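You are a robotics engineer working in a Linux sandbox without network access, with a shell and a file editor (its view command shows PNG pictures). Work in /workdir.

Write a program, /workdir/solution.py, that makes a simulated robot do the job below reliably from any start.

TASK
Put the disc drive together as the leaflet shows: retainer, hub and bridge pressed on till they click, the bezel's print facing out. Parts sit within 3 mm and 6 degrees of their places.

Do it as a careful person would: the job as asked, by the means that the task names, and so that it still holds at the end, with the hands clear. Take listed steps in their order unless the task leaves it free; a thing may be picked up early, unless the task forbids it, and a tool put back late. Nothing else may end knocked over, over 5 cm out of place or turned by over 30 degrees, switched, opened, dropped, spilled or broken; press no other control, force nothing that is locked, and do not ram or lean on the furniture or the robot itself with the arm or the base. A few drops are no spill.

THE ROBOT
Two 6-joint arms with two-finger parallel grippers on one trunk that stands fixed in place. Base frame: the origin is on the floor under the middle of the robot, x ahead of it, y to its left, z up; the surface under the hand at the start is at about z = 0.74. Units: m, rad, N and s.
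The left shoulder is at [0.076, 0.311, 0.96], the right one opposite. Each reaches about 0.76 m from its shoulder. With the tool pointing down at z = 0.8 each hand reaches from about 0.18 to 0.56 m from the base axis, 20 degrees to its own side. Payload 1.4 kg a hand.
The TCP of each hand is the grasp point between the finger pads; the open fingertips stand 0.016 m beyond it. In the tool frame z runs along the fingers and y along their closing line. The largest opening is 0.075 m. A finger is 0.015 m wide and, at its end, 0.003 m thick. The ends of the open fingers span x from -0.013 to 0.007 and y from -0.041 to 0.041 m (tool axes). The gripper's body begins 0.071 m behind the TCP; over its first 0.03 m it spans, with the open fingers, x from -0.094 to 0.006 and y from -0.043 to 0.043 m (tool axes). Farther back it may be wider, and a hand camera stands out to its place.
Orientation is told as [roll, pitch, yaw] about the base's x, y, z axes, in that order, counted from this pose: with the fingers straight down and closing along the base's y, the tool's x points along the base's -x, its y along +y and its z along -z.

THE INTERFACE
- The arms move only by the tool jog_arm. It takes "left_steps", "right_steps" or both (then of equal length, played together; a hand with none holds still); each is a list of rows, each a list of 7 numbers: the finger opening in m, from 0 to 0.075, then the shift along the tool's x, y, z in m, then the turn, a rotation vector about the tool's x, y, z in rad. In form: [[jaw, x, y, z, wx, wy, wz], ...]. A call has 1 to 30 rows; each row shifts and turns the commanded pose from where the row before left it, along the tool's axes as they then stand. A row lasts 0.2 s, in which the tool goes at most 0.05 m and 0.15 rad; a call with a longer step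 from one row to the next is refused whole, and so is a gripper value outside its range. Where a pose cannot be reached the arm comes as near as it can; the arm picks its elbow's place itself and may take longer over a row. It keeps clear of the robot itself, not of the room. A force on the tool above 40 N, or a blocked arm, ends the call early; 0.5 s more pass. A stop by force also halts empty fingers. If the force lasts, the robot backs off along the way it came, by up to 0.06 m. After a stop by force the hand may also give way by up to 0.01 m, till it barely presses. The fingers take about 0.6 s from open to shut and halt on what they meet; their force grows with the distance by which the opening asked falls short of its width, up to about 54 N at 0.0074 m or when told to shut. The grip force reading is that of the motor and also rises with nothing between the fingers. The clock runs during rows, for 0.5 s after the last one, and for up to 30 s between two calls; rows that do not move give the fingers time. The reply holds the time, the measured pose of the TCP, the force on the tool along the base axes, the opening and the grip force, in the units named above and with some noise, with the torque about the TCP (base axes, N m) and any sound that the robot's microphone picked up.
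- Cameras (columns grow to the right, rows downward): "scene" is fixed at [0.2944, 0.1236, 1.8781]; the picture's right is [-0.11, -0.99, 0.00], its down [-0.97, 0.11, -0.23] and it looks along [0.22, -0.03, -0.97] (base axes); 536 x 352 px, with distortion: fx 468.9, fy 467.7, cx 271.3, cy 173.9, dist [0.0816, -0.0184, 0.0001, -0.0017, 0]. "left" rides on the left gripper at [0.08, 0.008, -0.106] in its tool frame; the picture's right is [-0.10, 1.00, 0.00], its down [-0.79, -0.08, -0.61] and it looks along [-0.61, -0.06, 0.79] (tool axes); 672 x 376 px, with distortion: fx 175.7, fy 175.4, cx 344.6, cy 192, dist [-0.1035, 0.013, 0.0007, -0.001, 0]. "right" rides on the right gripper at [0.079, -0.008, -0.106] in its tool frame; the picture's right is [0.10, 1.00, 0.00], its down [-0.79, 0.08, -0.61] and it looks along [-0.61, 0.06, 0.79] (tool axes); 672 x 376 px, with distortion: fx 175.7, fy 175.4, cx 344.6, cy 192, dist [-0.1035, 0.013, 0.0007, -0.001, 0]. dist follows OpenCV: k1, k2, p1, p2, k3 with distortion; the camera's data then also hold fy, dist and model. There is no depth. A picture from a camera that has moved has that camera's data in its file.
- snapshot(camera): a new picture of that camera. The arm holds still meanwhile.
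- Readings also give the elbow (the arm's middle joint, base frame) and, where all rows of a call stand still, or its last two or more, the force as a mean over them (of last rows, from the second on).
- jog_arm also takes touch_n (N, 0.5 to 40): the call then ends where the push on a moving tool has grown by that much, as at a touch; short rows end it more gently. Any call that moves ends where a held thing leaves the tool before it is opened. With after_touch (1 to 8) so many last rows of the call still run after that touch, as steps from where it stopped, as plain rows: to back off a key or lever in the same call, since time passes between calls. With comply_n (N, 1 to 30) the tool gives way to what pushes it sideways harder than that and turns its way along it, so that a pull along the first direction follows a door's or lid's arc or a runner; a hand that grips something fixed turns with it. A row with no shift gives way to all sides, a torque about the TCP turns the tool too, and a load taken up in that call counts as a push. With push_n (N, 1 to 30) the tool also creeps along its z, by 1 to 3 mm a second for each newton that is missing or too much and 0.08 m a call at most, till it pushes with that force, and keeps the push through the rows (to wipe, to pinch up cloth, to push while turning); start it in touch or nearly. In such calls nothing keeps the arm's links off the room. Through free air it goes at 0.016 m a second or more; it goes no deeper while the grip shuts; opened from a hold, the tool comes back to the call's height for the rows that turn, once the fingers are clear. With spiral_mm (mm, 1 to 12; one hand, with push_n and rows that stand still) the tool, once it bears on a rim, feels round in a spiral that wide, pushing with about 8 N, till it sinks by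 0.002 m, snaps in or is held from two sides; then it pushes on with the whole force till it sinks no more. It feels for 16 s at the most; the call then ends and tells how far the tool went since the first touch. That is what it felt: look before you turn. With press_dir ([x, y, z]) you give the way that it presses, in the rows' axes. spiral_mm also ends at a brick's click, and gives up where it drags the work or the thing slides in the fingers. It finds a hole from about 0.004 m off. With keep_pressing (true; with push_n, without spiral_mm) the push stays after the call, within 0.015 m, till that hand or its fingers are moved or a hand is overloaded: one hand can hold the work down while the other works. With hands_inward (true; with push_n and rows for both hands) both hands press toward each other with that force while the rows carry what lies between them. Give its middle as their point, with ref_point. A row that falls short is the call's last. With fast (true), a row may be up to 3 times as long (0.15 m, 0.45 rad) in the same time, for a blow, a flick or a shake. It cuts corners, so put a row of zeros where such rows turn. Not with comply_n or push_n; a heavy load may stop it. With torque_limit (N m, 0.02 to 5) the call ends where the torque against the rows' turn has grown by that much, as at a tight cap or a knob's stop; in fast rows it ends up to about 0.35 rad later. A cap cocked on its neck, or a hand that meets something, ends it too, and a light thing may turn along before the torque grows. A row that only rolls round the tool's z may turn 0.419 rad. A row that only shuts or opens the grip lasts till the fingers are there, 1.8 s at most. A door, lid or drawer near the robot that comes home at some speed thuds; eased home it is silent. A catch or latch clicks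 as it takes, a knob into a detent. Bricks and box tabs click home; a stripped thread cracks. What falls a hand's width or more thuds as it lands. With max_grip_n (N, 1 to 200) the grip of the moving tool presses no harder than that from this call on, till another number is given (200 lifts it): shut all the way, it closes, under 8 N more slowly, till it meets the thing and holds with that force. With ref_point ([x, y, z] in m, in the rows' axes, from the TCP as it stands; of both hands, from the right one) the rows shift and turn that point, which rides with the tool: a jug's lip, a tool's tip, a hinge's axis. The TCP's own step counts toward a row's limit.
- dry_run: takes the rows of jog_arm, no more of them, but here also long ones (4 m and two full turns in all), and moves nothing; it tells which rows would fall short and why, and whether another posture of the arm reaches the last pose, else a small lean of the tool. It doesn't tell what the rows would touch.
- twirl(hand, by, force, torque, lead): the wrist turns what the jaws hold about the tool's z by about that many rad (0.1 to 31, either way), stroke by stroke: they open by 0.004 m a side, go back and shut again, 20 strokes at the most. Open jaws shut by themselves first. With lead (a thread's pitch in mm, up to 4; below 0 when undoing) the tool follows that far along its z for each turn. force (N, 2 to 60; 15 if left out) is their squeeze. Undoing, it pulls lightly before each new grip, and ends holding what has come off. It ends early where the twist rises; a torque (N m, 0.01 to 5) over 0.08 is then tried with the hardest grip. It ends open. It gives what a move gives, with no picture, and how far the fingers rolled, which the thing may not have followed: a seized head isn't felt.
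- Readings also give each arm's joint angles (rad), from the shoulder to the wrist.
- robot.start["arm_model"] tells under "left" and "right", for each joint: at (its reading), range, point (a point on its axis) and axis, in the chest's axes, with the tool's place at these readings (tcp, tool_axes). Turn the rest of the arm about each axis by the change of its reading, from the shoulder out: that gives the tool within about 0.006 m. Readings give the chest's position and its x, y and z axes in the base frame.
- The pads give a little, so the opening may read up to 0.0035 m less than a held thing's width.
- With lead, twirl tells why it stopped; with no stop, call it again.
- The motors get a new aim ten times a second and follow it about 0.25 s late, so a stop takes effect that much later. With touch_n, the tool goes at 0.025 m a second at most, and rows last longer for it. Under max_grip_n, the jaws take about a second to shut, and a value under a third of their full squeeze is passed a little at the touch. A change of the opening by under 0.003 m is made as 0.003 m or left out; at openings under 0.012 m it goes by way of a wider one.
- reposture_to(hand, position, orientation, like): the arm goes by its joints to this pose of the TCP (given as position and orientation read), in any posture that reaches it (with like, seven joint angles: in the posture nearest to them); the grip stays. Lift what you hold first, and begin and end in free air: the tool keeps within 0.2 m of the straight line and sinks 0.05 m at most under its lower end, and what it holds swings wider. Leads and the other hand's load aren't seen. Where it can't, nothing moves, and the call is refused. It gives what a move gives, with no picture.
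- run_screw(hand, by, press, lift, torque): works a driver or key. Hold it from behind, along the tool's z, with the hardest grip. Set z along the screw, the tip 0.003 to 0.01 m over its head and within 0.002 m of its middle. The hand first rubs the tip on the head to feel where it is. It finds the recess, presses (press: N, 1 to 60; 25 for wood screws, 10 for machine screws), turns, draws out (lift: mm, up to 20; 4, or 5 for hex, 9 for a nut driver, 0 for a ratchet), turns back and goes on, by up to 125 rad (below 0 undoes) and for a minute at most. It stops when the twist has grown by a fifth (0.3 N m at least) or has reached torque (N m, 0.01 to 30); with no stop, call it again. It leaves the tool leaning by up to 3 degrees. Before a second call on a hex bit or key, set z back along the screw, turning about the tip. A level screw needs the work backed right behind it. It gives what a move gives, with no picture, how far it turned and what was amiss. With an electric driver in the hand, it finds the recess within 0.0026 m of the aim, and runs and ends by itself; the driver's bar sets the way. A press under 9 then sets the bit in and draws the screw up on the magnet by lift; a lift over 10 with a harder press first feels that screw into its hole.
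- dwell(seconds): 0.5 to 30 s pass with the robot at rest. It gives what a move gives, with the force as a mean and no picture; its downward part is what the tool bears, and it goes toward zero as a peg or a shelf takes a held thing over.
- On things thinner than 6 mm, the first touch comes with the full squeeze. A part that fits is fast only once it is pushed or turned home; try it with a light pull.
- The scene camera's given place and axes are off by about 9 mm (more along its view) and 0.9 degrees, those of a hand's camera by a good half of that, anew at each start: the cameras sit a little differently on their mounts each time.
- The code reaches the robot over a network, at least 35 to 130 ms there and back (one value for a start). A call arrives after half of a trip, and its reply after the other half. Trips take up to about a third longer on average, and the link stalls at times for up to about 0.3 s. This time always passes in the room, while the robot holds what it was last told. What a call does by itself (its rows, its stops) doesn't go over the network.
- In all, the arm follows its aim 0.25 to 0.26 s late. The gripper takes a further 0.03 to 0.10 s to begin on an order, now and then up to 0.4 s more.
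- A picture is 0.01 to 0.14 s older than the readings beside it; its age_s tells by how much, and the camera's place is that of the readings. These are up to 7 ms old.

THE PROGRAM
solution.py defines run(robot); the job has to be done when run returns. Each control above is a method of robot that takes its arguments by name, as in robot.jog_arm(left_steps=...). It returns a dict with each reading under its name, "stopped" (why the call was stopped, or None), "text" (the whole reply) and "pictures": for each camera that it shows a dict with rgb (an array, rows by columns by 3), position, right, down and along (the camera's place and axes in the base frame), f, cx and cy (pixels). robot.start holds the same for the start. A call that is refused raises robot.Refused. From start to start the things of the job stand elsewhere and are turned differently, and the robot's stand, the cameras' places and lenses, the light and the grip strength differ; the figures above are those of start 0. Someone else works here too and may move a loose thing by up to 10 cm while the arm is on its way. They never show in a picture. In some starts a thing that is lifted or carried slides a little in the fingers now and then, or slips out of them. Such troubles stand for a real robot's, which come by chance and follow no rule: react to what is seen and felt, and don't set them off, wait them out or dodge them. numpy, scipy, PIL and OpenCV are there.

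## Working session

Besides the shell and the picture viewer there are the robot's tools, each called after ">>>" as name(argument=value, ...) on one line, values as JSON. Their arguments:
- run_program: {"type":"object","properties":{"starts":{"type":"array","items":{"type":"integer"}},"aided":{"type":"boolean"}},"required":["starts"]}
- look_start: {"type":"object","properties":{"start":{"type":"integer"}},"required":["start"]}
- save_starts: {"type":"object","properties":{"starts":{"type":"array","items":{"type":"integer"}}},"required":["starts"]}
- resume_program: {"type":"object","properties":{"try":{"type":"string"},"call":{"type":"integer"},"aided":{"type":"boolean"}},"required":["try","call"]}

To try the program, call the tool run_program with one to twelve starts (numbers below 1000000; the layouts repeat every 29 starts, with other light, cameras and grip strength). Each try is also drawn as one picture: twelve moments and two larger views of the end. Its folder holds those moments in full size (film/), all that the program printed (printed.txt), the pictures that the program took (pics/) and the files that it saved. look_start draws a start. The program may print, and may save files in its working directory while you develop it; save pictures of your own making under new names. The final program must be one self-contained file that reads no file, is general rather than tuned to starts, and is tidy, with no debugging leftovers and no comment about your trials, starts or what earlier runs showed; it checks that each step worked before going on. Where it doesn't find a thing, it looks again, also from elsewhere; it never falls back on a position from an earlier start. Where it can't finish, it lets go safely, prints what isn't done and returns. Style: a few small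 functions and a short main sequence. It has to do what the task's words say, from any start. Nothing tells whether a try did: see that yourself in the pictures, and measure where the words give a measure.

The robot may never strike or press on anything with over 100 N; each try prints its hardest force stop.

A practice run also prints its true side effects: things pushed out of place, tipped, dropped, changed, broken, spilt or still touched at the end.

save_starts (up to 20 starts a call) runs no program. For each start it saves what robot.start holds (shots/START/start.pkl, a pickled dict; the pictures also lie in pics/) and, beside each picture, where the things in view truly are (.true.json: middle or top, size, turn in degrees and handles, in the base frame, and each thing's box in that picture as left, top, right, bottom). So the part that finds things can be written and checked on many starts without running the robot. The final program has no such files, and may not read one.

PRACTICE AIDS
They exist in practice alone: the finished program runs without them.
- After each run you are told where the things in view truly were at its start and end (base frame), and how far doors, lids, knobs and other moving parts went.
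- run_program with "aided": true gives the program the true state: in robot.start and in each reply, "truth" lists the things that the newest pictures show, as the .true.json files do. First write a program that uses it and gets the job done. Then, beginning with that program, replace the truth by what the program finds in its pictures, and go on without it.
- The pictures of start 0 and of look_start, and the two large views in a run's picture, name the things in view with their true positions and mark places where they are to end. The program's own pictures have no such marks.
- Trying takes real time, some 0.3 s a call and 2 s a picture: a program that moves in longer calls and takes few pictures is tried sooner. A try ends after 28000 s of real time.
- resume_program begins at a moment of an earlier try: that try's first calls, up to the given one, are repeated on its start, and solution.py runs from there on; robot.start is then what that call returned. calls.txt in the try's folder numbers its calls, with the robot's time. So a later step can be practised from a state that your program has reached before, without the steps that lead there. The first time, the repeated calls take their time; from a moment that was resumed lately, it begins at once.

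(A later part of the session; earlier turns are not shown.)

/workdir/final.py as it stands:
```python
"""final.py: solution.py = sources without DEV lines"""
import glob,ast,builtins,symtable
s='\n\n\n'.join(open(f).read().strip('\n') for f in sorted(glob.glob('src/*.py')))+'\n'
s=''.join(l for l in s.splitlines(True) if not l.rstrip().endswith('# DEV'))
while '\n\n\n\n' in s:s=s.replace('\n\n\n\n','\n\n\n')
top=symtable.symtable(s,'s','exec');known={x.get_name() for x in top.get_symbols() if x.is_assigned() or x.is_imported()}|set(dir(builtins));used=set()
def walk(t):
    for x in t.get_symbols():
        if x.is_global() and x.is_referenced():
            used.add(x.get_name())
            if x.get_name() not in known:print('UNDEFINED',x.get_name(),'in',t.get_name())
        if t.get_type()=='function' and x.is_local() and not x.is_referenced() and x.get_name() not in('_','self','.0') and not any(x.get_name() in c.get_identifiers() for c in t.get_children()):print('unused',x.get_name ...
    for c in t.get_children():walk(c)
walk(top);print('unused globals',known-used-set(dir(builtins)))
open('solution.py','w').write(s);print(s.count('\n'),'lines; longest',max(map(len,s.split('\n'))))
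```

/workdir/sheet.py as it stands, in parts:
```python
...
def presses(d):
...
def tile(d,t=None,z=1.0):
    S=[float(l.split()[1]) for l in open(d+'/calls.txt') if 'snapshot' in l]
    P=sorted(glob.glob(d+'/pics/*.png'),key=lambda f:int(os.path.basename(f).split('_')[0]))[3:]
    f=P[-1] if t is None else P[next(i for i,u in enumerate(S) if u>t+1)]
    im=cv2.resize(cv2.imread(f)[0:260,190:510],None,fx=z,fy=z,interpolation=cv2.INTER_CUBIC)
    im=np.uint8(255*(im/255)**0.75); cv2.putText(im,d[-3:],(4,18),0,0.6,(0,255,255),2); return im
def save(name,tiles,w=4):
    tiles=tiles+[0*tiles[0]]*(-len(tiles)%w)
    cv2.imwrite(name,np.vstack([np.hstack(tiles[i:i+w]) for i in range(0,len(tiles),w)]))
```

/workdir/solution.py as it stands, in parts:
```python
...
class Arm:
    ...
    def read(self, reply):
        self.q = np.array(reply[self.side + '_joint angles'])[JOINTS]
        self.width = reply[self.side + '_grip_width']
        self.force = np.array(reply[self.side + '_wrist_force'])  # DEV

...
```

>>> run_program(starts=[448,449], aided=true)

```text
start 448: the program ran to its end; ended at 1242 s after 1200 calls; force stops 0; side effects: none; picture: runs/040_start448/film.png
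truly, at the start (base frame, m): drive frame middle [0.575, -0.081, 0.768], turned -89.0 degrees; orange damper middle [0.373, -0.018, 0.745], turned -9.0 degrees; orange damper middle [0.272, 0.171, 0.745], turned 136.0 degrees; blue damper middle [0.443, 0.227, 0.747], turned -91.0 degrees; blue damper middle [0.438, 0.121, 0.747], turned -155.0 degrees; white gear middle [0.624, -0.346, 0.748], turned -37.0 degrees; yellow gear middle [0.336, -0.217, 0.747], turned -47.0 degrees; grey gear middle [0.542, -0.25, 0.748], turned -165.0 degrees; laser deck middle [0.597, 0.144, 0.752], turned 62.0 degrees; white disc clamp middle [0.448, -0.244, 0.75], turned -92.0 degrees; front bezel middle [0.683, -0.286, 0.755], turned -96.0 degrees; red gear retainer middle [0.523, 0.036, 0.747], turned -68.0 degrees; black spindle hub middle [0.42, -0.168, 0.748], turned 25.0 degrees; clamp bridge middle [0.312, -0.082, 0.744], turned -11.0 degrees; small red valve middle [0.454, -0.431, 0.784], turned -82.0 degrees; small red valve middle [0.518, -0.431, 0.784], turned -102.0 degrees
truly, at the end (base frame, m): drive frame middle [0.343, 0.006, 0.768], turned -91.0 degrees; orange damper middle [0.332, -0.034, 0.75], turned 30.0 degrees; orange damper middle [0.333, 0.045, 0.75], turned 106.0 degrees; white gear middle [0.287, 0.042, 0.752], turned 60.0 degrees; yellow gear middle [0.287, 0.016, 0.757], turned 27.0 degrees; grey gear middle [0.287, -0.013, 0.762], turned 15.0 degrees; laser deck middle [0.377, 0.006, 0.767], turned -90.0 degrees; white disc clamp middle [0.349, 0.005, 0.797], turned -63.0 degrees; front bezel middle [0.246, 0.006, 0.758], turned -90.0 degrees; red gear retainer middle [0.287, -0.013, 0.775], turned -68.0 degrees; clamp bridge middle [0.349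, 0.006, 0.792], turned 89.0 degrees; small red valve middle [0.454, -0.431, 0.784], turned -82.0 degrees; white caddy middle [0.36, 0.395, 0.756], turned -90.0 degrees; small red valve middle [0.518, -0.431, 0.784], turned -102.0 degrees; blue can capacitor middle [0.518, -0.495, 0.79], turned -72.0 degrees; red lens brush middle [0.515, 0.555, 0.79], turned 90.0 degrees
moved away [0.41 0.05]
True

start 449: the program ran to its end; ended at 1184 s after 1206 calls; force stops 0; side effects: none; picture: runs/040_start449/film.png
truly, at the start (base frame, m): drive frame middle [0.623, 0.005, 0.768], turned -90.0 degrees; orange damper middle [0.427, 0.155, 0.745], turned -157.0 degrees; orange damper middle [0.4, 0.045, 0.745], turned 33.0 degrees; blue damper middle [0.501, 0.284, 0.747], turned 38.0 degrees; blue damper middle [0.483, -0.092, 0.747], turned -40.0 degrees; white gear middle [0.505, 0.143, 0.748], turned 89.0 degrees; yellow gear middle [0.318, -0.209, 0.747], turned 139.0 degrees; grey gear middle [0.383, -0.063, 0.747], turned -41.0 degrees; laser deck middle [0.653, 0.186, 0.752], turned 94.0 degrees; white disc clamp middle [0.442, -0.153, 0.749], turned -2.0 degrees; front bezel middle [0.69, -0.183, 0.755], turned 81.0 degrees; red gear retainer middle [0.552, 0.166, 0.747], turned 56.0 degrees; black spindle hub middle [0.447, 0.278, 0.748], turned 174.0 degrees; clamp bridge middle [0.569, -0.262, 0.745], turned -158.0 degrees; small red valve middle [0.504, -0.381, 0.784], turned -82.0 degrees; white caddy middle [0.41, 0.445, 0.756], turned -90.0 degrees
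truly, at the end (base frame, m): drive frame middle [0.343, 0.005, 0.767], turned -90.0 degrees; orange damper middle [0.332, -0.034, 0.749], turned 60.0 degrees; white gear middle [0.287, 0.042, 0.752], turned -61.0 degrees; yellow gear middle [0.287, 0.015, 0.757], turned -158.0 degrees; grey gear middle [0.287, -0.014, 0.762], turned 32.0 degrees; laser deck middle [0.377, 0.006, 0.766], turned -90.0 degrees; white disc clamp middle [0.349, 0.005, 0.796], turned -5.0 degrees; front bezel middle [0.246, 0.004, 0.758], turned -90.0 degrees; red gear retainer middle [0.287, -0.014, 0.775], turned -94.0 degrees; black spindle hub middle [0.348, 0.006, 0.777], turned 60.0 degrees; clamp bridge middle [0.349, 0.005, 0.791], turned -90.0 degrees; white caddy middle [0.41, 0.445, 0.756], turned -90.0 degrees; small red valve middle [0.504, -0.381, 0.784], turned -82.0 degrees; blue can capacitor middle [0.568, -0.445, 0.79], turned -72.0 degrees; small red valve middle [0.568, -0.381, 0.784], turned -102.0 degrees; red lens brush middle [0.565, 0.605, 0.79], turned 90.0 degrees
moved away [0.41 0.05]
True
```

```bash
cd /workdir && python3 final.py | tail -2 && diff old/solution_v10.py solution.py; grep -c "open(\|pickle\|truth\|DEV\|imwrite" solution.py; mkdir -p old/src11 && cp src/*.py old/src11/ && cp solution.py old/solution_v11.py; python3 -c "print([(s,s%29) for s in (5800,5804,5806,5808,5812,5815,5817,5820,5823,5824,5825,5828)])"; ls -d runs/*start58[0-9][0-9] 2>/dev/null
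```

```text
unused globals {'run'}
1566 lines; longest 125
1350,1352c1350,1353
<         for view in sorted(views, key=lambda view: resemblance(view, FRAME, guess, [])[1])[-4:]:
<             fits.append((*locate(view, FRAME, guess, spread(8, 8, 0.05, 0.06), mounted, tries=3)[:2], view))
<     *_, (_, second, _), (T, _, best) = sorted(fits, key=lambda fit: fit[1])
---
>         fits.append([(*locate(view, FRAME, guess, spread(8, 8, 0.05, 0.06), mounted, tries=3)[:2], view)
>                      for view in sorted(views, key=lambda view: resemblance(view, FRAME, guess, [])[1])[-4:]])
>     likeliest = max(fits, key=lambda group: sum(fit[1] for fit in group))
>     *_, (_, second, _), (T, _, best) = sorted(likeliest, key=lambda fit: fit[1])
0
[(5800, 0), (5804, 4), (5806, 6), (5808, 8), (5812, 12), (5815, 15), (5817, 17), (5820, 20), (5823, 23), (5824, 24), (5825, 25), (5828, 28)]
```

>>> run_program(starts=[5800,5804,5806,5808,5812,5815,5817,5820,5823,5824,5825,5828])

```text
start 5800: the program ran to its end; ended at 958 s after 1082 calls; force stops 1, the hardest at 40 N; side effects: none; picture: runs/041_start5800/film.png
truly, at the start (base frame, m): drive frame middle [0.634, -0.019, 0.768], turned -89.0 degrees; orange damper middle [0.448, -0.024, 0.747], turned -49.0 degrees; orange damper middle [0.47, 0.12, 0.747], turned 56.0 degrees; blue damper middle [0.501, 0.201, 0.747], turned -97.0 degrees; blue damper middle [0.553, 0.112, 0.747], turned -164.0 degrees; white gear middle [0.628, -0.211, 0.748], turned 176.0 degrees; yellow gear middle [0.493, -0.214, 0.748], turned -45.0 degrees; grey gear middle [0.476, -0.113, 0.748], turned 113.0 degrees; laser deck middle [0.681, 0.14, 0.752], turned -8.0 degrees; white disc clamp middle [0.616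, -0.147, 0.75], turned -52.0 degrees; front bezel middle [0.702, -0.255, 0.755], turned 64.0 degrees; red gear retainer middle [0.417, -0.157, 0.745], turned -68.0 degrees; black spindle hub middle [0.379, 0.16, 0.746], turned -156.0 degrees; clamp bridge middle [0.323, -0.228, 0.744], turned 52.0 degrees; white caddy middle [0.41, 0.395, 0.756], turned -90.0 degrees; red lens brush middle [0.565, 0.555, 0.79], turned 90.0 degrees
truly, at the end (base frame, m): drive frame middle [0.34, 0.002, 0.767], turned -90.0 degrees; orange damper middle [0.329, -0.038, 0.749], turned 86.0 degrees; white gear middle [0.284, 0.038, 0.752], turned -94.0 degrees; yellow gear middle [0.283, 0.012, 0.757], turned 15.0 degrees; grey gear middle [0.283, -0.017, 0.762], turned -157.0 degrees; laser deck middle [0.374, 0.003, 0.766], turned -90.0 degrees; white disc clamp middle [0.346, 0.002, 0.796], turned -21.0 degrees; front bezel middle [0.242, 0.003, 0.758], turned -90.0 degrees; red gear retainer middle [0.284, -0.017, 0.775], turned -23.0 degrees; black spindle hub middle [0.345, 0.003, 0.777], turned -141.0 degrees; clamp bridge middle [0.346, 0.002, 0.791], turned 90.0 degrees; white caddy middle [0.41, 0.395, 0.756], turned -90.0 degrees; small red valve middle [0.504, -0.431, 0.784], turned -82.0 degrees; small red valve middle [0.568, -0.431, 0.784], turned -102.0 degrees; blue can capacitor middle [0.568, -0.495, 0.79], turned -72.0 degrees; red lens brush middle [0.565, 0.555, 0.79], turned 90.0 degrees

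start 5804: the program ran to its end; ended at 1240 s after 1231 calls; force stops 0; side effects: none; picture: runs/041_start5804/film.png
truly, at the start (base frame, m): drive frame middle [0.55, 0.129, 0.768], turned -90.0 degrees; orange damper middle [0.621, 0.417, 0.747], turned 39.0 degrees; orange damper middle [0.379, 0.077, 0.745], turned -31.0 degrees; blue damper middle [0.394, 0.402, 0.746], turned 1.0 degrees; blue damper middle [0.687, 0.242, 0.747], turned 154.0 degrees; white gear middle [0.478, -0.11, 0.748], turned -178.0 degrees; yellow gear middle [0.452, -0.043, 0.748], turned 67.0 degrees; grey gear middle [0.362, 0.25, 0.747], turned 7.0 degrees; laser deck middle [0.589, 0.294, 0.752], turned -69.0 degrees; white disc clamp middle [0.343, 0.134, 0.748], turned 167.0 degrees; front bezel middle [0.655, -0.168, 0.755], turned 171.0 degrees; red gear retainer middle [0.433, 0.282, 0.747], turned 138.0 degrees; black spindle hub middle [0.559, 0.402, 0.748], turned 171.0 degrees; clamp bridge middle [0.634, -0.052, 0.745], turned -111.0 degrees; small red valve middle [0.454, -0.231, 0.784], turned -82.0 degrees; blue can capacitor middle [0.518, -0.295, 0.79], turned -72.0 degrees
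truly, at the end (base frame, m): drive frame middle [0.335, 0.003, 0.768], turned -91.0 degrees; orange damper middle [0.324, -0.036, 0.75], turned -5.0 degrees; white gear middle [0.28, 0.04, 0.752], turned 136.0 degrees; yellow gear middle [0.28, 0.014, 0.757], turned -8.0 degrees; grey gear middle [0.279, -0.015, 0.762], turned -68.0 degrees; laser deck middle [0.37, 0.003, 0.767], turned -91.0 degrees; white disc clamp middle [0.34, 0.004, 0.797], turned 76.0 degrees; front bezel middle [0.238, 0.006, 0.758], turned -91.0 degrees; red gear retainer middle [0.279, -0.015, 0.775], turned 93.0 degrees; black spindle hub middle [0.34, 0.004, 0.778], turned 157.0 degrees; clamp bridge middle [0.341, 0.003, 0.792], turned -91.0 degrees; white caddy middle [0.36, 0.595, 0.756], turned -90.0 degrees; small red valve middle [0.454, -0.231, 0.784], turned -82.0 degrees; blue can capacitor middle [0.518, -0.295, 0.79], turned -72.0 degrees; amplifier chassis middle [0.55, -0.525, 0.806], turned -90.0 degrees; small red valve middle [0.518, -0.231, 0.784], turned -102.0 degrees
deck: the fingers do not get around the deck

start 5806: the program ran to its end; ended at 1050 s after 1161 calls; force stops 0; side effects: none; picture: runs/041_start5806/film.png
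truly, at the start (base frame, m): drive frame middle [0.553, 0.097, 0.768], turned -90.0 degrees; orange damper middle [0.376, 0.129, 0.745], turned 127.0 degrees; blue damper middle [0.381, 0.231, 0.745], turned -175.0 degrees; white gear middle [0.41, 0.006, 0.747], turned -96.0 degrees; yellow gear middle [0.389, -0.195, 0.747], turned 5.0 degrees; grey gear middle [0.525, 0.228, 0.748], turned -90.0 degrees; laser deck middle [0.681, 0.307, 0.752], turned 26.0 degrees; white disc clamp middle [0.341, -0.128, 0.748], turned 174.0 degrees; front bezel middle [0.719, -0.089, 0.755], turned -79.0 degrees; black spindle hub middle [0.486, -0.039, 0.748], turned 28.0 degrees; clamp bridge middle [0.6, -0.109, 0.745], turned -25.0 degrees; white caddy middle [0.41, 0.545, 0.756], turned -90.0 degrees; red lens brush middle [0.565, 0.705, 0.79], turned 90.0 degrees; small red valve middle [0.504, -0.281, 0.784], turned -82.0 degrees; blue can capacitor middle [0.568, -0.345, 0.79], turned -72.0 degrees; teal spray bottle middle [0.565, 0.785, 0.797], turned -90.0 degrees
truly, at the end (base frame, m): drive frame middle [0.339, 0.007, 0.767], turned -89.0 degrees; orange damper middle [0.329, -0.033, 0.749], turned 31.0 degrees; white gear middle [0.282, 0.043, 0.752], turned -81.0 degrees; yellow gear middle [0.283, 0.016, 0.757], turned 83.0 degrees; grey gear middle [0.283, -0.012, 0.762], turned -45.0 degrees; laser deck middle [0.373, 0.008, 0.766], turned -89.0 degrees; white disc clamp middle [0.345, 0.007, 0.796], turned -140.0 degrees; front bezel middle [0.242, 0.006, 0.758], turned -89.0 degrees; red gear retainer middle [0.283, -0.013, 0.775], turned -35.0 degrees; black spindle hub middle [0.344, 0.007, 0.777], turned 0.0 degrees; clamp bridge middle [0.345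, 0.007, 0.791], turned -89.0 degrees; white caddy middle [0.41, 0.545, 0.756], turned -90.0 degrees; small red valve middle [0.504, -0.281, 0.784], turned -82.0 degrees; blue can capacitor middle [0.568, -0.345, 0.79], turned -72.0 degrees; small red valve middle [0.568, -0.281, 0.784], turned -102.0 degrees; big brown valve middle [0.632, -0.345, 0.803], turned -99.0 degrees

start 5808: the program ran to its end; ended at 984 s after 1036 calls; force stops 0; side effects: none; picture: runs/041_start5808/film.png
truly, at the start (base frame, m): drive frame middle [0.57, 0.031, 0.768], turned -101.0 degrees; orange damper middle [0.576, 0.2, 0.747], turned 158.0 degrees; orange damper middle [0.388, 0.108, 0.745], turned 19.0 degrees; blue damper middle [0.491, 0.209, 0.747], turned 45.0 degrees; blue damper middle [0.505, 0.25, 0.747], turned 41.0 degrees; white gear middle [0.549, -0.217, 0.748], turned -11.0 degrees; yellow gear middle [0.325, 0.072, 0.747], turned 55.0 degrees; grey gear middle [0.401, 0.208, 0.748], turned 17.0 degrees; laser deck middle [0.268, 0.236, 0.751], turned -39.0 degrees; white disc clamp middle [0.488, -0.171, 0.75], turned 101.0 degrees; front bezel middle [0.662, -0.187, 0.755], turned -93.0 degrees; black spindle hub middle [0.378, -0.032, 0.746], turned -61.0 degrees; clamp bridge middle [0.374, -0.129, 0.745], turned 15.0 degrees; small red valve middle [0.454, -0.331, 0.784], turned -82.0 degrees; blue can capacitor middle [0.518, -0.395, 0.79], turned -72.0 degrees; small red valve middle [0.518, -0.331, 0.784], turned -102.0 degrees
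truly, at the end (base frame, m): drive frame middle [0.336, -0.002, 0.768], turned -86.0 degrees; orange damper middle [0.328, -0.042, 0.75], turned 63.0 degrees; white gear middle [0.278, 0.031, 0.752], turned 36.0 degrees; yellow gear middle [0.279, 0.005, 0.757], turned 62.0 degrees; grey gear middle [0.281, -0.024, 0.762], turned -13.0 degrees; laser deck middle [0.37, 0.001, 0.767], turned -86.0 degrees; white disc clamp middle [0.342, -0.001, 0.797], turned 105.0 degrees; front bezel middle [0.24, -0.009, 0.758], turned -86.0 degrees; red gear retainer middle [0.281, -0.024, 0.775], turned 111.0 degrees; black spindle hub middle [0.341, -0.001, 0.778], turned -102.0 degrees; clamp bridge middle [0.342, -0.001, 0.792], turned -86.0 degrees; white caddy middle [0.36, 0.495, 0.756], turned -90.0 degrees; small red valve middle [0.454, -0.331, 0.784], turned -82.0 degrees; blue can capacitor middle [0.518, -0.395, 0.79], turned -72.0 degrees; small red valve middle [0.518, -0.331, 0.784], turned -102.0 degrees; big brown valve middle [0.582, -0.395, 0.803], turned -99.0 degrees

start 5812: the program ran to its end; ended at 1076 s after 1131 calls; force stops 0; side effects: none; picture: runs/041_start5812/film.png
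truly, at the start (base frame, m): drive frame middle [0.582, -0.063, 0.768], turned -91.0 degrees; orange damper middle [0.372, 0.066, 0.745], turned -67.0 degrees; orange damper middle [0.72, -0.123, 0.747], turned -98.0 degrees; blue damper middle [0.544, 0.04, 0.747], turned -148.0 degrees; blue damper middle [0.485, 0.205, 0.747], turned 19.0 degrees; white gear middle [0.465, -0.197, 0.748], turned 90.0 degrees; yellow gear middle [0.574, -0.358, 0.748], turned 68.0 degrees; grey gear middle [0.564, 0.099, 0.748], turned 98.0 degrees; laser deck middle [0.667, 0.182, 0.752], turned -167.0 degrees; white disc clamp middle [0.386, -0.127, 0.748], turned 42.0 degrees; front bezel middle [0.541, -0.281, 0.755], turned 161.0 degrees; red gear retainer middle [0.423, 0.027, 0.745], turned -141.0 degrees; black spindle hub middle [0.38, 0.214, 0.746], turned 152.0 degrees; clamp bridge middle [0.687, -0.249, 0.745], turned 90.0 degrees; small red valve middle [0.504, -0.431, 0.784], turned -82.0 degrees; white caddy middle [0.41, 0.395, 0.756], turned -90.0 degrees
truly, at the end (base frame, m): drive frame middle [0.341, -0.004, 0.767], turned -90.0 degrees; white gear middle [0.285, 0.031, 0.752], turned 150.0 degrees; yellow gear middle [0.285, 0.005, 0.757], turned 79.0 degrees; grey gear middle [0.285, -0.023, 0.762], turned 59.0 degrees; laser deck middle [0.376, -0.004, 0.766], turned -90.0 degrees; white disc clamp middle [0.348, -0.004, 0.796], turned 103.0 degrees; front bezel middle [0.244, -0.005, 0.758], turned -90.0 degrees; red gear retainer middle [0.285, -0.023, 0.775], turned -156.0 degrees; black spindle hub middle [0.347, -0.004, 0.777], turned 153.0 degrees; clamp bridge middle [0.347, -0.004, 0.791], turned 90.0 degrees; white caddy middle [0.41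, 0.395, 0.756], turned -90.0 degrees; small red valve middle [0.504, -0.431, 0.784], turned -82.0 degrees; small red valve middle [0.568, -0.431, 0.784], turned -102.0 degrees; blue can capacitor middle [0.568, -0.495, 0.79], turned -72.0 degrees; red lens brush middle [0.565, 0.555, 0.79], turned 90.0 degrees; blue can capacitor middle [0.632, -0.431, 0.79], turned -84.0 degrees

start 5815: the program ran to its end; ended at 1127 s after 1181 calls; force stops 0; side effects: none; picture: runs/041_start5815/film.png
truly, at the start (base frame, m): drive frame middle [0.548, 0.14, 0.768], turned -90.0 degrees; orange damper middle [0.269, 0.316, 0.745], turned -170.0 degrees; orange damper middle [0.404, 0.225, 0.747], turned -68.0 degrees; blue damper middle [0.478, 0.254, 0.747], turned -162.0 degrees; blue damper middle [0.392, 0.025, 0.745], turned 140.0 degrees; white gear middle [0.416, -0.031, 0.748], turned 158.0 degrees; yellow gear middle [0.306, -0.084, 0.747], turned -118.0 degrees; grey gear middle [0.346, 0.249, 0.747], turned -56.0 degrees; laser deck middle [0.573, 0.346, 0.752], turned 164.0 degrees; white disc clamp middle [0.604, -0.165, 0.749], turned 77.0 degrees; front bezel middle [0.643, -0.031, 0.755], turned -102.0 degrees; red gear retainer middle [0.395, -0.091, 0.746], turned -176.0 degrees; black spindle hub middle [0.339, 0.117, 0.746], turned -169.0 degrees; clamp bridge middle [0.521, -0.048, 0.745], turned 50.0 degrees; small red valve middle [0.454, -0.231, 0.784], turned -82.0 degrees; blue can capacitor middle [0.518, -0.295, 0.79], turned -72.0 degrees
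truly, at the end (base frame, m): drive frame middle [0.337, 0.005, 0.768], turned -90.0 degrees; orange damper middle [0.327, -0.035, 0.75], turned -147.0 degrees; white gear middle [0.281, 0.041, 0.752], turned 80.0 degrees; yellow gear middle [0.281, 0.015, 0.757], turned 136.0 degrees; grey gear middle [0.281, -0.014, 0.762], turned -102.0 degrees; laser deck middle [0.371, 0.005, 0.767], turned -90.0 degrees; white disc clamp middle [0.343, 0.006, 0.797], turned 169.0 degrees; front bezel middle [0.24, 0.005, 0.758], turned -90.0 degrees; red gear retainer middle [0.281, -0.014, 0.775], turned -145.0 degrees; clamp bridge middle [0.343, 0.005, 0.792], turned 90.0 degrees; white caddy middle [0.36, 0.595, 0.756], turned -90.0 degrees; small red valve middle [0.454, -0.231, 0.784], turned -82.0 degrees; blue can capacitor middle [0.518, -0.295, 0.79], turned -72.0 degrees; amplifier chassis middle [0.55, -0.525, 0.806], turned -90.0 degrees; small red valve middle [0.518, -0.231, 0.784], turned -102.0 degrees; big brown valve middle [0.582, -0.295, 0.803], turned -99.0 degrees

start 5817: the program ran to its end; ended at 969 s after 1039 calls; force stops 0; side effects: none; picture: runs/041_start5817/film.png
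truly, at the start (base frame, m): drive frame middle [0.556, -0.037, 0.768], turned -97.0 degrees; orange damper middle [0.389, -0.167, 0.745], turned -77.0 degrees; orange damper middle [0.452, 0.118, 0.747], turned 3.0 degrees; blue damper middle [0.451, 0.191, 0.747], turned 35.0 degrees; blue damper middle [0.351, 0.071, 0.745], turned 104.0 degrees; white gear middle [0.298, -0.332, 0.747], turned -92.0 degrees; yellow gear middle [0.446, -0.206, 0.748], turned 6.0 degrees; grey gear middle [0.431, -0.284, 0.748], turned 1.0 degrees; laser deck middle [0.58, 0.145, 0.752], turned 88.0 degrees; white disc clamp middle [0.45, -0.354, 0.75], turned -157.0 degrees; front bezel middle [0.738, -0.346, 0.755], turned 22.0 degrees; red gear retainer middle [0.646, -0.156, 0.747], turned -132.0 degrees; black spindle hub middle [0.391, -0.043, 0.747], turned 77.0 degrees; clamp bridge middle [0.584, -0.277, 0.745], turned -113.0 degrees; small red valve middle [0.454, -0.431, 0.784], turned -82.0 degrees; small red valve middle [0.518, -0.431, 0.784], turned -102.0 degrees
truly, at the end (base frame, m): drive frame middle [0.332, 0.0, 0.768], turned -87.0 degrees; orange damper middle [0.324, -0.041, 0.75], turned -23.0 degrees; white gear middle [0.275, 0.033, 0.752], turned 1.0 degrees; yellow gear middle [0.276, 0.007, 0.757], turned 83.0 degrees; grey gear middle [0.278, -0.022, 0.762], turned 78.0 degrees; laser deck middle [0.367, 0.002, 0.767], turned -87.0 degrees; white disc clamp middle [0.338, -0.001, 0.797], turned -156.0 degrees; front bezel middle [0.236, -0.005, 0.758], turned -87.0 degrees; red gear retainer middle [0.277, -0.022, 0.775], turned -82.0 degrees; black spindle hub middle [0.338, 0.001, 0.778], turned 6.0 degrees; clamp bridge middle [0.338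, 0.0, 0.792], turned 93.0 degrees; small red valve middle [0.454, -0.431, 0.784], turned -82.0 degrees; white caddy middle [0.36, 0.395, 0.756], turned -90.0 degrees; small red valve middle [0.518, -0.431, 0.784], turned -102.0 degrees; blue can capacitor middle [0.518, -0.495, 0.79], turned -72.0 degrees; red lens brush middle [0.515, 0.555, 0.79], turned 90.0 degrees

start 5820: the program ran to its end; ended at 1030 s after 1117 calls; force stops 1, the hardest at 40 N; side effects: none; picture: runs/041_start5820/film.png
truly, at the start (base frame, m): drive frame middle [0.611, -0.095, 0.768], turned -90.0 degrees; orange damper middle [0.545, 0.044, 0.747], turned -63.0 degrees; orange damper middle [0.396, -0.14, 0.745], turned 4.0 degrees; blue damper middle [0.536, 0.116, 0.747], turned -11.0 degrees; blue damper middle [0.417, -0.054, 0.745], turned -54.0 degrees; white gear middle [0.579, -0.288, 0.748], turned -126.0 degrees; yellow gear middle [0.451, -0.169, 0.748], turned -69.0 degrees; grey gear middle [0.526, -0.373, 0.748], turned -176.0 degrees; laser deck middle [0.65, 0.112, 0.752], turned 2.0 degrees; white disc clamp middle [0.555, -0.217, 0.75], turned -7.0 degrees; front bezel middle [0.749, -0.334, 0.755], turned -72.0 degrees; red gear retainer middle [0.728, -0.24, 0.747], turned 35.0 degrees; black spindle hub middle [0.462, 0.168, 0.748], turned 176.0 degrees; clamp bridge middle [0.365, -0.338, 0.744], turned -6.0 degrees; small red valve middle [0.504, -0.481, 0.784], turned -82.0 degrees; white caddy middle [0.41, 0.345, 0.756], turned -90.0 degrees
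truly, at the end (base frame, m): drive frame middle [0.335, -0.007, 0.767], turned -89.0 degrees; orange damper middle [0.325, -0.047, 0.749], turned 20.0 degrees; white gear middle [0.278, 0.028, 0.752], turned 55.0 degrees; yellow gear middle [0.278, 0.001, 0.757], turned -45.0 degrees; grey gear middle [0.279, -0.028, 0.762], turned -103.0 degrees; laser deck middle [0.369, -0.006, 0.766], turned -89.0 degrees; white disc clamp middle [0.34, -0.007, 0.796], turned -81.0 degrees; front bezel middle [0.238, -0.009, 0.758], turned -88.0 degrees; red gear retainer middle [0.279, -0.027, 0.775], turned 19.0 degrees; black spindle hub middle [0.34, -0.007, 0.777], turned -137.0 degrees; clamp bridge middle [0.341, -0.007, 0.791], turned 91.0 degrees; white caddy middle [0.41, 0.345, 0.756], turned -90.0 degrees; small red valve middle [0.504, -0.481, 0.784], turned -82.0 degrees; small red valve middle [0.568, -0.481, 0.784], turned -102.0 degrees; red lens brush middle [0.565, 0.505, 0.79], turned 90.0 degrees; blue can capacitor middle [0.568, -0.545, 0.79], turned -72.0 degrees
orange damper: the orange damper is not where it was

start 5823: the program ran to its end; ended at 1220 s after 1301 calls; force stops 0; side effects: none; picture: runs/041_start5823/film.png
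truly, at the start (base frame, m): drive frame middle [0.554, 0.027, 0.768], turned -88.0 degrees; orange damper middle [0.531, 0.299, 0.747], turned 136.0 degrees; orange damper middle [0.388, 0.327, 0.745], turned -48.0 degrees; blue damper middle [0.44, 0.261, 0.747], turned 108.0 degrees; blue damper middle [0.386, 0.027, 0.745], turned 2.0 degrees; white gear middle [0.339, 0.078, 0.747], turned -107.0 degrees; yellow gear middle [0.363, -0.028, 0.747], turned -111.0 degrees; grey gear middle [0.497, -0.162, 0.748], turned 176.0 degrees; laser deck middle [0.593, 0.196, 0.752], turned -134.0 degrees; white disc clamp middle [0.48, 0.152, 0.75], turned -103.0 degrees; front bezel middle [0.745, -0.232, 0.755], turned 170.0 degrees; red gear retainer middle [0.312, 0.025, 0.745], turned 168.0 degrees; black spindle hub middle [0.611, 0.311, 0.748], turned 6.0 degrees; clamp bridge middle [0.584, -0.183, 0.745], turned -90.0 degrees; small red valve middle [0.454, -0.331, 0.784], turned -82.0 degrees; small red valve middle [0.518, -0.331, 0.784], turned -102.0 degrees
truly, at the end (base frame, m): drive frame middle [0.339, -0.002, 0.768], turned -91.0 degrees; orange damper middle [0.328, -0.041, 0.75], turned 154.0 degrees; white gear middle [0.283, 0.035, 0.752], turned -139.0 degrees; yellow gear middle [0.283, 0.009, 0.757], turned 160.0 degrees; grey gear middle [0.283, -0.02, 0.762], turned -159.0 degrees; laser deck middle [0.373, -0.002, 0.767], turned -91.0 degrees; white disc clamp middle [0.344, -0.001, 0.797], turned -59.0 degrees; front bezel middle [0.242, 0.0, 0.758], turned -91.0 degrees; red gear retainer middle [0.283, -0.02, 0.775], turned 140.0 degrees; clamp bridge middle [0.345, -0.002, 0.792], turned -91.0 degrees; white caddy middle [0.36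, 0.495, 0.756], turned -90.0 degrees; small red valve middle [0.454, -0.331, 0.784], turned -82.0 degrees; blue can capacitor middle [0.518, -0.395, 0.79], turned -72.0 degrees; small red valve middle [0.518, -0.331, 0.784], turned -102.0 degrees; big brown valve middle [0.582, -0.395, 0.803], turned -99.0 degrees; blue can capacitor middle [0.582, -0.331, 0.79], turned -84.0 degrees
grey gear: the grey gear is not where it was

start 5824: the program ran to its end; ended at 1246 s after 1275 calls; force stops 0; side effects: none; picture: runs/041_start5824/film.png
truly, at the start (base frame, m): drive frame middle [0.545, 0.057, 0.768], turned -85.0 degrees; orange damper middle [0.378, 0.105, 0.745], turned -105.0 degrees; orange damper middle [0.337, 0.184, 0.745], turned -177.0 degrees; blue damper middle [0.438, 0.187, 0.747], turned -164.0 degrees; blue damper middle [0.325, 0.054, 0.745], turned -28.0 degrees; white gear middle [0.351, -0.042, 0.747], turned 57.0 degrees; yellow gear middle [0.328, -0.127, 0.747], turned 139.0 degrees; grey gear middle [0.331, -0.211, 0.747], turned -9.0 degrees; laser deck middle [0.612, 0.267, 0.752], turned -5.0 degrees; white disc clamp middle [0.631, -0.123, 0.75], turned 82.0 degrees; front bezel middle [0.657, -0.277, 0.746], turned 4.0 degrees; red gear retainer middle [0.536, 0.174, 0.747], turned 46.0 degrees; black spindle hub middle [0.392, 0.254, 0.747], turned -44.0 degrees; clamp bridge middle [0.517, -0.146, 0.745], turned -101.0 degrees; small red valve middle [0.454, -0.331, 0.784], turned -82.0 degrees; small red valve middle [0.518, -0.331, 0.784], turned -102.0 degrees
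truly, at the end (base frame, m): drive frame middle [0.336, 0.009, 0.768], turned -89.0 degrees; orange damper middle [0.327, -0.032, 0.75], turned 31.0 degrees; orange damper middle [0.326, 0.049, 0.75], turned 123.0 degrees; blue damper middle [0.415, 0.05, 0.751], turned -145.0 degrees; white gear middle [0.28, 0.044, 0.752], turned 106.0 degrees; yellow gear middle [0.28, 0.018, 0.757], turned -159.0 degrees; grey gear middle [0.281, -0.012, 0.762], turned 51.0 degrees; laser deck middle [0.371, 0.01, 0.767], turned -89.0 degrees; white disc clamp middle [0.342, 0.008, 0.797], turned 114.0 degrees; front bezel middle [0.24, 0.007, 0.758], turned -89.0 degrees; red gear retainer middle [0.281, -0.011, 0.775], turned -40.0 degrees; clamp bridge middle [0.342, 0.009, 0.792], turned -89.0 degrees; white caddy middle [0.36, 0.495, 0.756], turned -90.0 degrees; small red valve middle [0.454, -0.331, 0.784], turned -82.0 degrees; blue can capacitor middle [0.518, -0.395, 0.79], turned -72.0 degrees; small red valve middle [0.518, -0.331, 0.784], turned -102.0 degrees
retainer: the retainer is not where it was

start 5825: the program ran to its end; ended at 1063 s after 1185 calls; force stops 0; side effects: none; picture: runs/041_start5825/film.png
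truly, at the start (base frame, m): drive frame middle [0.613, -0.003, 0.768], turned -89.0 degrees; orange damper middle [0.454, 0.119, 0.747], turned 80.0 degrees; orange damper middle [0.732, 0.281, 0.747], turned 153.0 degrees; blue damper middle [0.44, 0.158, 0.745], turned -171.0 degrees; blue damper middle [0.368, 0.147, 0.745], turned 72.0 degrees; white gear middle [0.513, -0.285, 0.748], turned 67.0 degrees; yellow gear middle [0.395, -0.173, 0.747], turned -143.0 degrees; grey gear middle [0.342, -0.286, 0.747], turned -105.0 degrees; laser deck middle [0.602, 0.2, 0.752], turned 176.0 degrees; white disc clamp middle [0.525, -0.156, 0.75], turned -20.0 degrees; front bezel middle [0.734, -0.205, 0.755], turned -89.0 degrees; red gear retainer middle [0.477, -0.026, 0.747], turned -27.0 degrees; black spindle hub middle [0.431, 0.011, 0.746], turned -31.0 degrees; clamp bridge middle [0.648, -0.177, 0.745], turned -87.0 degrees; small red valve middle [0.504, -0.381, 0.784], turned -82.0 degrees; small red valve middle [0.568, -0.381, 0.784], turned -102.0 degrees
truly, at the end (base frame, m): drive frame middle [0.335, 0.002, 0.767], turned -89.0 degrees; orange damper middle [0.326, -0.038, 0.749], turned 74.0 degrees; white gear middle [0.279, 0.037, 0.752], turned 110.0 degrees; yellow gear middle [0.279, 0.011, 0.757], turned -80.0 degrees; grey gear middle [0.28, -0.018, 0.762], turned -28.0 degrees; laser deck middle [0.369, 0.003, 0.766], turned -89.0 degrees; white disc clamp middle [0.34, 0.001, 0.796], turned 116.0 degrees; front bezel middle [0.238, 0.0, 0.758], turned -89.0 degrees; red gear retainer middle [0.279, -0.018, 0.775], turned 34.0 degrees; black spindle hub middle [0.34, 0.003, 0.777], turned -31.0 degrees; clamp bridge middle [0.341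, 0.002, 0.791], turned 91.0 degrees; white caddy middle [0.41, 0.445, 0.756], turned -90.0 degrees; small red valve middle [0.504, -0.381, 0.784], turned -82.0 degrees; blue can capacitor middle [0.568, -0.445, 0.79], turned -72.0 degrees; small red valve middle [0.568, -0.381, 0.784], turned -102.0 degrees; red lens brush middle [0.565, 0.605, 0.79], turned 90.0 degrees

start 5828: the program ran to its end; ended at 936 s after 987 calls; force stops 0; side effects: none; picture: runs/041_start5828/film.png
truly, at the start (base frame, m): drive frame middle [0.562, -0.021, 0.768], turned -95.0 degrees; orange damper middle [0.591, 0.294, 0.747], turned 84.0 degrees; orange damper middle [0.323, 0.178, 0.745], turned 15.0 degrees; blue damper middle [0.39, 0.117, 0.745], turned 179.0 degrees; blue damper middle [0.52, 0.226, 0.747], turned 59.0 degrees; white gear middle [0.482, 0.124, 0.748], turned -96.0 degrees; yellow gear middle [0.291, -0.161, 0.747], turned 178.0 degrees; grey gear middle [0.296, 0.005, 0.747], turned 116.0 degrees; laser deck middle [0.631, 0.146, 0.752], turned 100.0 degrees; white disc clamp middle [0.353, -0.14, 0.748], turned 137.0 degrees; front bezel middle [0.525, -0.157, 0.755], turned 175.0 degrees; red gear retainer middle [0.528, 0.143, 0.747], turned 88.0 degrees; black spindle hub middle [0.53, 0.274, 0.748], turned -80.0 degrees; clamp bridge middle [0.482, -0.259, 0.745], turned -27.0 degrees; white caddy middle [0.36, 0.445, 0.756], turned -90.0 degrees; small red valve middle [0.454, -0.381, 0.784], turned -82.0 degrees
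truly, at the end (base frame, m): drive frame middle [0.342, -0.003, 0.768], turned -89.0 degrees; orange damper middle [0.333, -0.043, 0.75], turned 30.0 degrees; white gear middle [0.285, 0.032, 0.752], turned -83.0 degrees; yellow gear middle [0.286, 0.006, 0.757], turned -124.0 degrees; grey gear middle [0.286, -0.023, 0.762], turned 121.0 degrees; laser deck middle [0.376, -0.001, 0.767], turned -89.0 degrees; white disc clamp middle [0.348, -0.002, 0.797], turned 168.0 degrees; front bezel middle [0.244, -0.005, 0.758], turned -89.0 degrees; red gear retainer middle [0.286, -0.023, 0.775], turned 163.0 degrees; black spindle hub middle [0.347, -0.002, 0.778], turned -152.0 degrees; clamp bridge middle [0.348, -0.002, 0.792], turned 91.0 degrees; small red valve middle [0.454, -0.381, 0.784], turned -82.0 degrees; white caddy middle [0.36, 0.445, 0.756], turned -90.0 degrees; blue can capacitor middle [0.518, -0.445, 0.79], turned -72.0 degrees; small red valve middle [0.518, -0.381, 0.784], turned -102.0 degrees; big brown valve middle [0.582, -0.445, 0.803], turned -99.0 degrees
```

```bash
cd /workdir && cmp solution.py old/solution_v11.py && echo same && wc -l solution.py && ls runs | grep '^041' && cat sheet.py
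```

```text
same
1566 solution.py
041_start5800
041_start5804
041_start5806
041_start5808
041_start5812
041_start5815
041_start5817
041_start5820
041_start5823
041_start5824
041_start5825
041_start5828
import glob,cv2,os,sys,numpy as np
def presses(d):
    ev=[];t0=0
    for l in (l.split() for l in open(d+'/calls.txt') if l[0].isdigit()):
        t=float(l[1])
        if l[3]!='dry_run': ev.append((l[3][0],t-t0,t))
        t0=t
    out=[];i=0
    while i<len(ev)-1:
        n=0;j=i
        while j<len(ev)-1 and ev[j][0]=='j' and ev[j+1][0]=='j' and 1.85<ev[j][1]<2.6 and 0.85<ev[j+1][1]<1.4: n+=1;j+=2
        if n: out.append((int(ev[i][2]),n,ev[j][0]=='j'));i=j
        else: i+=1
    return out
def tile(d,t=None,z=1.0):
    S=[float(l.split()[1]) for l in open(d+'/calls.txt') if 'snapshot' in l]
    P=sorted(glob.glob(d+'/pics/*.png'),key=lambda f:int(os.path.basename(f).split('_')[0]))[3:]
    f=P[-1] if t is None else P[next(i for i,u in enumerate(S) if u>t+1)]
    im=cv2.resize(cv2.imread(f)[0:260,190:510],None,fx=z,fy=z,interpolation=cv2.INTER_CUBIC)
    im=np.uint8(255*(im/255)**0.75); cv2.putText(im,d[-3:],(4,18),0,0.6,(0,255,255),2); return im
def save(name,tiles,w=4):
    tiles=tiles+[0*tiles[0]]*(-len(tiles)%w)
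    cv2.imwrite(name,np.vstack([np.hstack(tiles[i:i+w]) for i in range(0,len(tiles),w)]))
```

```bash
cd /workdir && grep -nE "open\(|pickle|np\.load|imread|imwrite|\.save\(|truth|DEV|os\.|json" solution.py; python3 -c "import ast,sys; ast.parse(open('solution.py').read()); print('parses')"; sed -n 1,40p solution.py; tail -60 solution.py
```

```text
parses
"""Assemble the disc drive with two arms, guided by the hand cameras."""
import contextlib
import functools
import itertools
import re
from dataclasses import dataclass, replace

import cv2
import numpy as np
from scipy.spatial import ConvexHull
from scipy.spatial.transform import Rotation

MM = 1e-3
TABLE = 0.7405
norm = np.linalg.norm


# ---------------------------------------------------------------- poses (4 x 4 matrices)

def turn(v):
    return cv2.Rodrigues(np.array(v, float))[0]


def pose(p=(0, 0, 0), R=None):
    T = np.eye(4)
    T[:3, 3] = p
    if R is not None:
        T[:3, :3] = R
    return T


def inv(T):
    return pose(-T[:3, :3].T @ T[:3, 3], T[:3, :3].T)


def apply(T, points):
    return np.asarray(points, float) @ T[:3, :3].T + T[:3, 3]


def unit(v):
            put_down(cell, stand_up(cell, grasp.arm), *free_places(cell, part))
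            continue
        seat_part(cell, grasp.arm, seat)
        let_go(cell, grasp.arm, 10 * MM)
        return check_seat(cell, grasp.arm, part, seat)
    raise Trouble(f'the {part.name} cannot be brought to its seat')


def check_seat(cell, arm, part, seat):
    """A part counts as mounted once it is seen on its seat with the hand off."""
    cell.jostle()
    view = cell.look(arm, track=True)
    goal = cell.frame.pose @ seat
    T, score = examine(view, part.shape, goal, part.spread(1.5, 0.5, 0.02, 0.02), cell.scene(but=part))
    if score < 0.08 or norm((T - goal)[:3, 3]) > (3.5 if view.quality else 7) * MM:
        raise Trouble(f'the {part.name} is not on its seat')
    part.in_frame = seat
    if part.shape is BRIDGE:
        cell.frame.holds = [Hold((x, 6, 43), 38, ACROSS, False) for x in (-45, 45)]


def recover(cell):
    """Put down what is still held, and get both hands open and up."""
    for arm in cell.arms:
        if arm.held and arm.width > 4 * MM:
            with contextlib.suppress(Trouble):
                put_down(cell, arm, *free_places(cell, arm.held))
        if arm.held or apply(arm.tool, TIP)[2] < SAFE - 0.01:
            let_go(cell, arm, 16 * MM * (arm.jaw == 0))


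def persist(cell, part):
    """Mount a part. After a setback, look afresh and try it a little differently."""
    for setbacks in range(8):
        cell.whim = min(0.5 * setbacks, 2)
        try:
            if setbacks or part.pose is None:
                recover(cell)
                survey(cell)
            for other in cell.unmounted():
                if other.pose is None and (other is part or not setbacks and part is cell.parts[0]):
                    raise Trouble(f'the {other.name} is not to be seen')
            if part.in_frame is None:
                mount(cell, part)
            return True
        except (Trouble, cell.robot.Refused) as trouble:
            print(f'{part.name}: {trouble}')
    return False


def run(robot):
    cell = Cell(robot, robot.start)
    for part in cell.parts:
        if not persist(cell, part):
            print('Not done:', ', '.join(part.name for part in cell.unmounted()))
            break
    with contextlib.suppress(Trouble, robot.Refused):
        recover(cell)
        for arm in cell.arms:
            park(arm)
```

```bash
cd /workdir && cat > /tmp/chk.py <<'E'
import sys; sys.path.insert(0,'/workdir')
from sheet import *
T=[];E=[]
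for d in sorted(glob.glob('runs/041_start*')):
    p=presses(d); print(d,p)
    T.append(tile(d,p[1][0] if len(p)>1 else None)); E.append(tile(d))
    print('   printed:',open(d+'/printed.txt').read().strip().replace('\n',' | '))
save('/tmp/hub041.png',T,4); save('/tmp/end041.png',E,4)
E
python3 /tmp/chk.py; grep -n "click" solution.py
```

```text
runs/041_start5800 [(201, 1, False), (276, 1, False), (312, 1, False), (375, 1, False), (450, 1, False), (493, 1, False), (547, 1, False), (583, 2, True), (670, 1, False), (715, 2, True), (763, 2, True), (831, 1, False), (943, 1, False)]
   printed: 
runs/041_start5804 [(270, 1, False), (361, 1, False), (451, 1, False), (505, 1, False), (556, 1, False), (598, 1, False), (641, 1, False), (685, 2, True), (883, 1, False), (967, 2, True), (1062, 3, True), (1109, 1, False), (1225, 1, False)]
   printed: deck: the fingers do not get around the deck
runs/041_start5806 [(226, 1, False), (272, 1, False), (355, 1, False), (411, 1, False), (465, 1, False), (510, 1, False), (558, 1, False), (651, 2, True), (738, 1, False), (790, 2, True), (874, 2, True), (932, 1, False), (1036, 1, False)]
   printed: 
runs/041_start5808 [(262, 1, False), (329, 1, False), (380, 1, False), (427, 1, False), (485, 1, False), (534, 1, False), (575, 1, False), (615, 1, True), (713, 2, True), (765, 1, False), (817, 2, True), (868, 2, True), (917, 1, False), (970, 1, False)]
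   printed: 
runs/041_start5812 [(212, 1, False), (305, 1, False), (364, 1, False), (467, 1, False), (515, 1, False), (620, 1, False), (700, 1, False), (745, 2, True), (841, 1, False), (886, 2, True), (971, 2, True), (1019, 1, False), (1062, 1, False)]
   printed: 
runs/041_start5815 [(315, 1, False), (368, 1, False), (427, 1, False), (536, 1, False), (584, 1, False), (632, 1, False), (673, 1, False), (722, 2, True), (815, 1, False), (855, 2, True), (896, 3, True), (996, 1, False), (1112, 1, False)]
   printed: 
runs/041_start5817 [(218, 1, False), (268, 1, False), (325, 1, False), (374, 1, False), (413, 1, False), (457, 1, False), (518, 1, False), (596, 2, True), (651, 1, False), (692, 2, True), (749, 3, True), (796, 1, False), (953, 1, False)]
   printed: 
runs/041_start5820 [(172, 1, False), (246, 1, False), (328, 1, False), (455, 1, False), (498, 1, False), (544, 1, False), (606, 1, False), (673, 2, True), (774, 1, False), (826, 2, True), (868, 2, True), (912, 1, False), (1015, 1, False)]
   printed: orange damper: the orange damper is not where it was
runs/041_start5823 [(281, 1, False), (336, 1, False), (431, 1, False), (522, 1, False), (568, 1, False), (606, 1, False), (733, 1, False), (771, 2, True), (886, 1, False), (971, 2, True), (1061, 2, True), (1107, 1, False), (1206, 1, False)]
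   printed: grey gear: the grey gear is not where it was
runs/041_start5824 [(251, 1, False), (335, 1, False), (385, 1, False), (488, 1, False), (542, 1, False), (595, 1, False), (647, 1, False), (778, 2, True), (868, 1, False), (910, 2, True), (973, 3, True), (1050, 1, False), (1231, 1, False)]
   printed: retainer: the retainer is not where it was
runs/041_start5825 [(213, 1, False), (333, 1, False), (459, 1, False), (556, 1, False), (600, 1, False), (639, 1, False), (677, 1, False), (715, 2, True), (775, 1, False), (817, 2, True), (899, 3, True), (951, 1, False), (982, 1, True), (1048, 1, False)]
   printed: 
runs/041_start5828 [(172, 1, False), (218, 1, False), (313, 1, False), (403, 1, False), (454, 1, False), (504, 1, False), (601, 2, True), (692, 1, False), (779, 2, True), (832, 2, True), (876, 1, False), (922, 1, False)]
   printed: 
424:    clicks: bool = False
461:            Part('retainer', RETAINER, (19, -56, 29), 7, small, clicks=True),
463:            Part('hub', HUB, (0, 6, 29), 8, [Hold((0, 0, 0), 28)], clicks=True),
464:            Part('bridge', BRIDGE, (0, 6, 46), 8, bridge, 2, clicks=True),
502:        self.aim, self.jaw, self.clicks, self.gain = self.q, WIDE, 0, 1.0
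510:        self.clicks += len(re.findall('snap\\b|click', reply['text']))
1160:    arm.grip(0, strained=bool(grasp.lean), max_grip_n=45 if part.turns or part.clicks else 25)
1184:    part, clicks = arm.held, arm.clicks
1207:            return push_home(arm, measure, clicks)
1216:def push_home(arm, measure, clicks):
1222:        if (arm.tool - home)[2, 3] < (5 if part.clicks else 3) * MM:
1225:    for force in (10, 16, 23, 29) if part.clicks else (3,):
1227:        if arm.clicks > clicks:
1229:    if arm.clicks == clicks and abs(left()) > (3.5 if part.holds[0].rests else 5.5) * MM:
```

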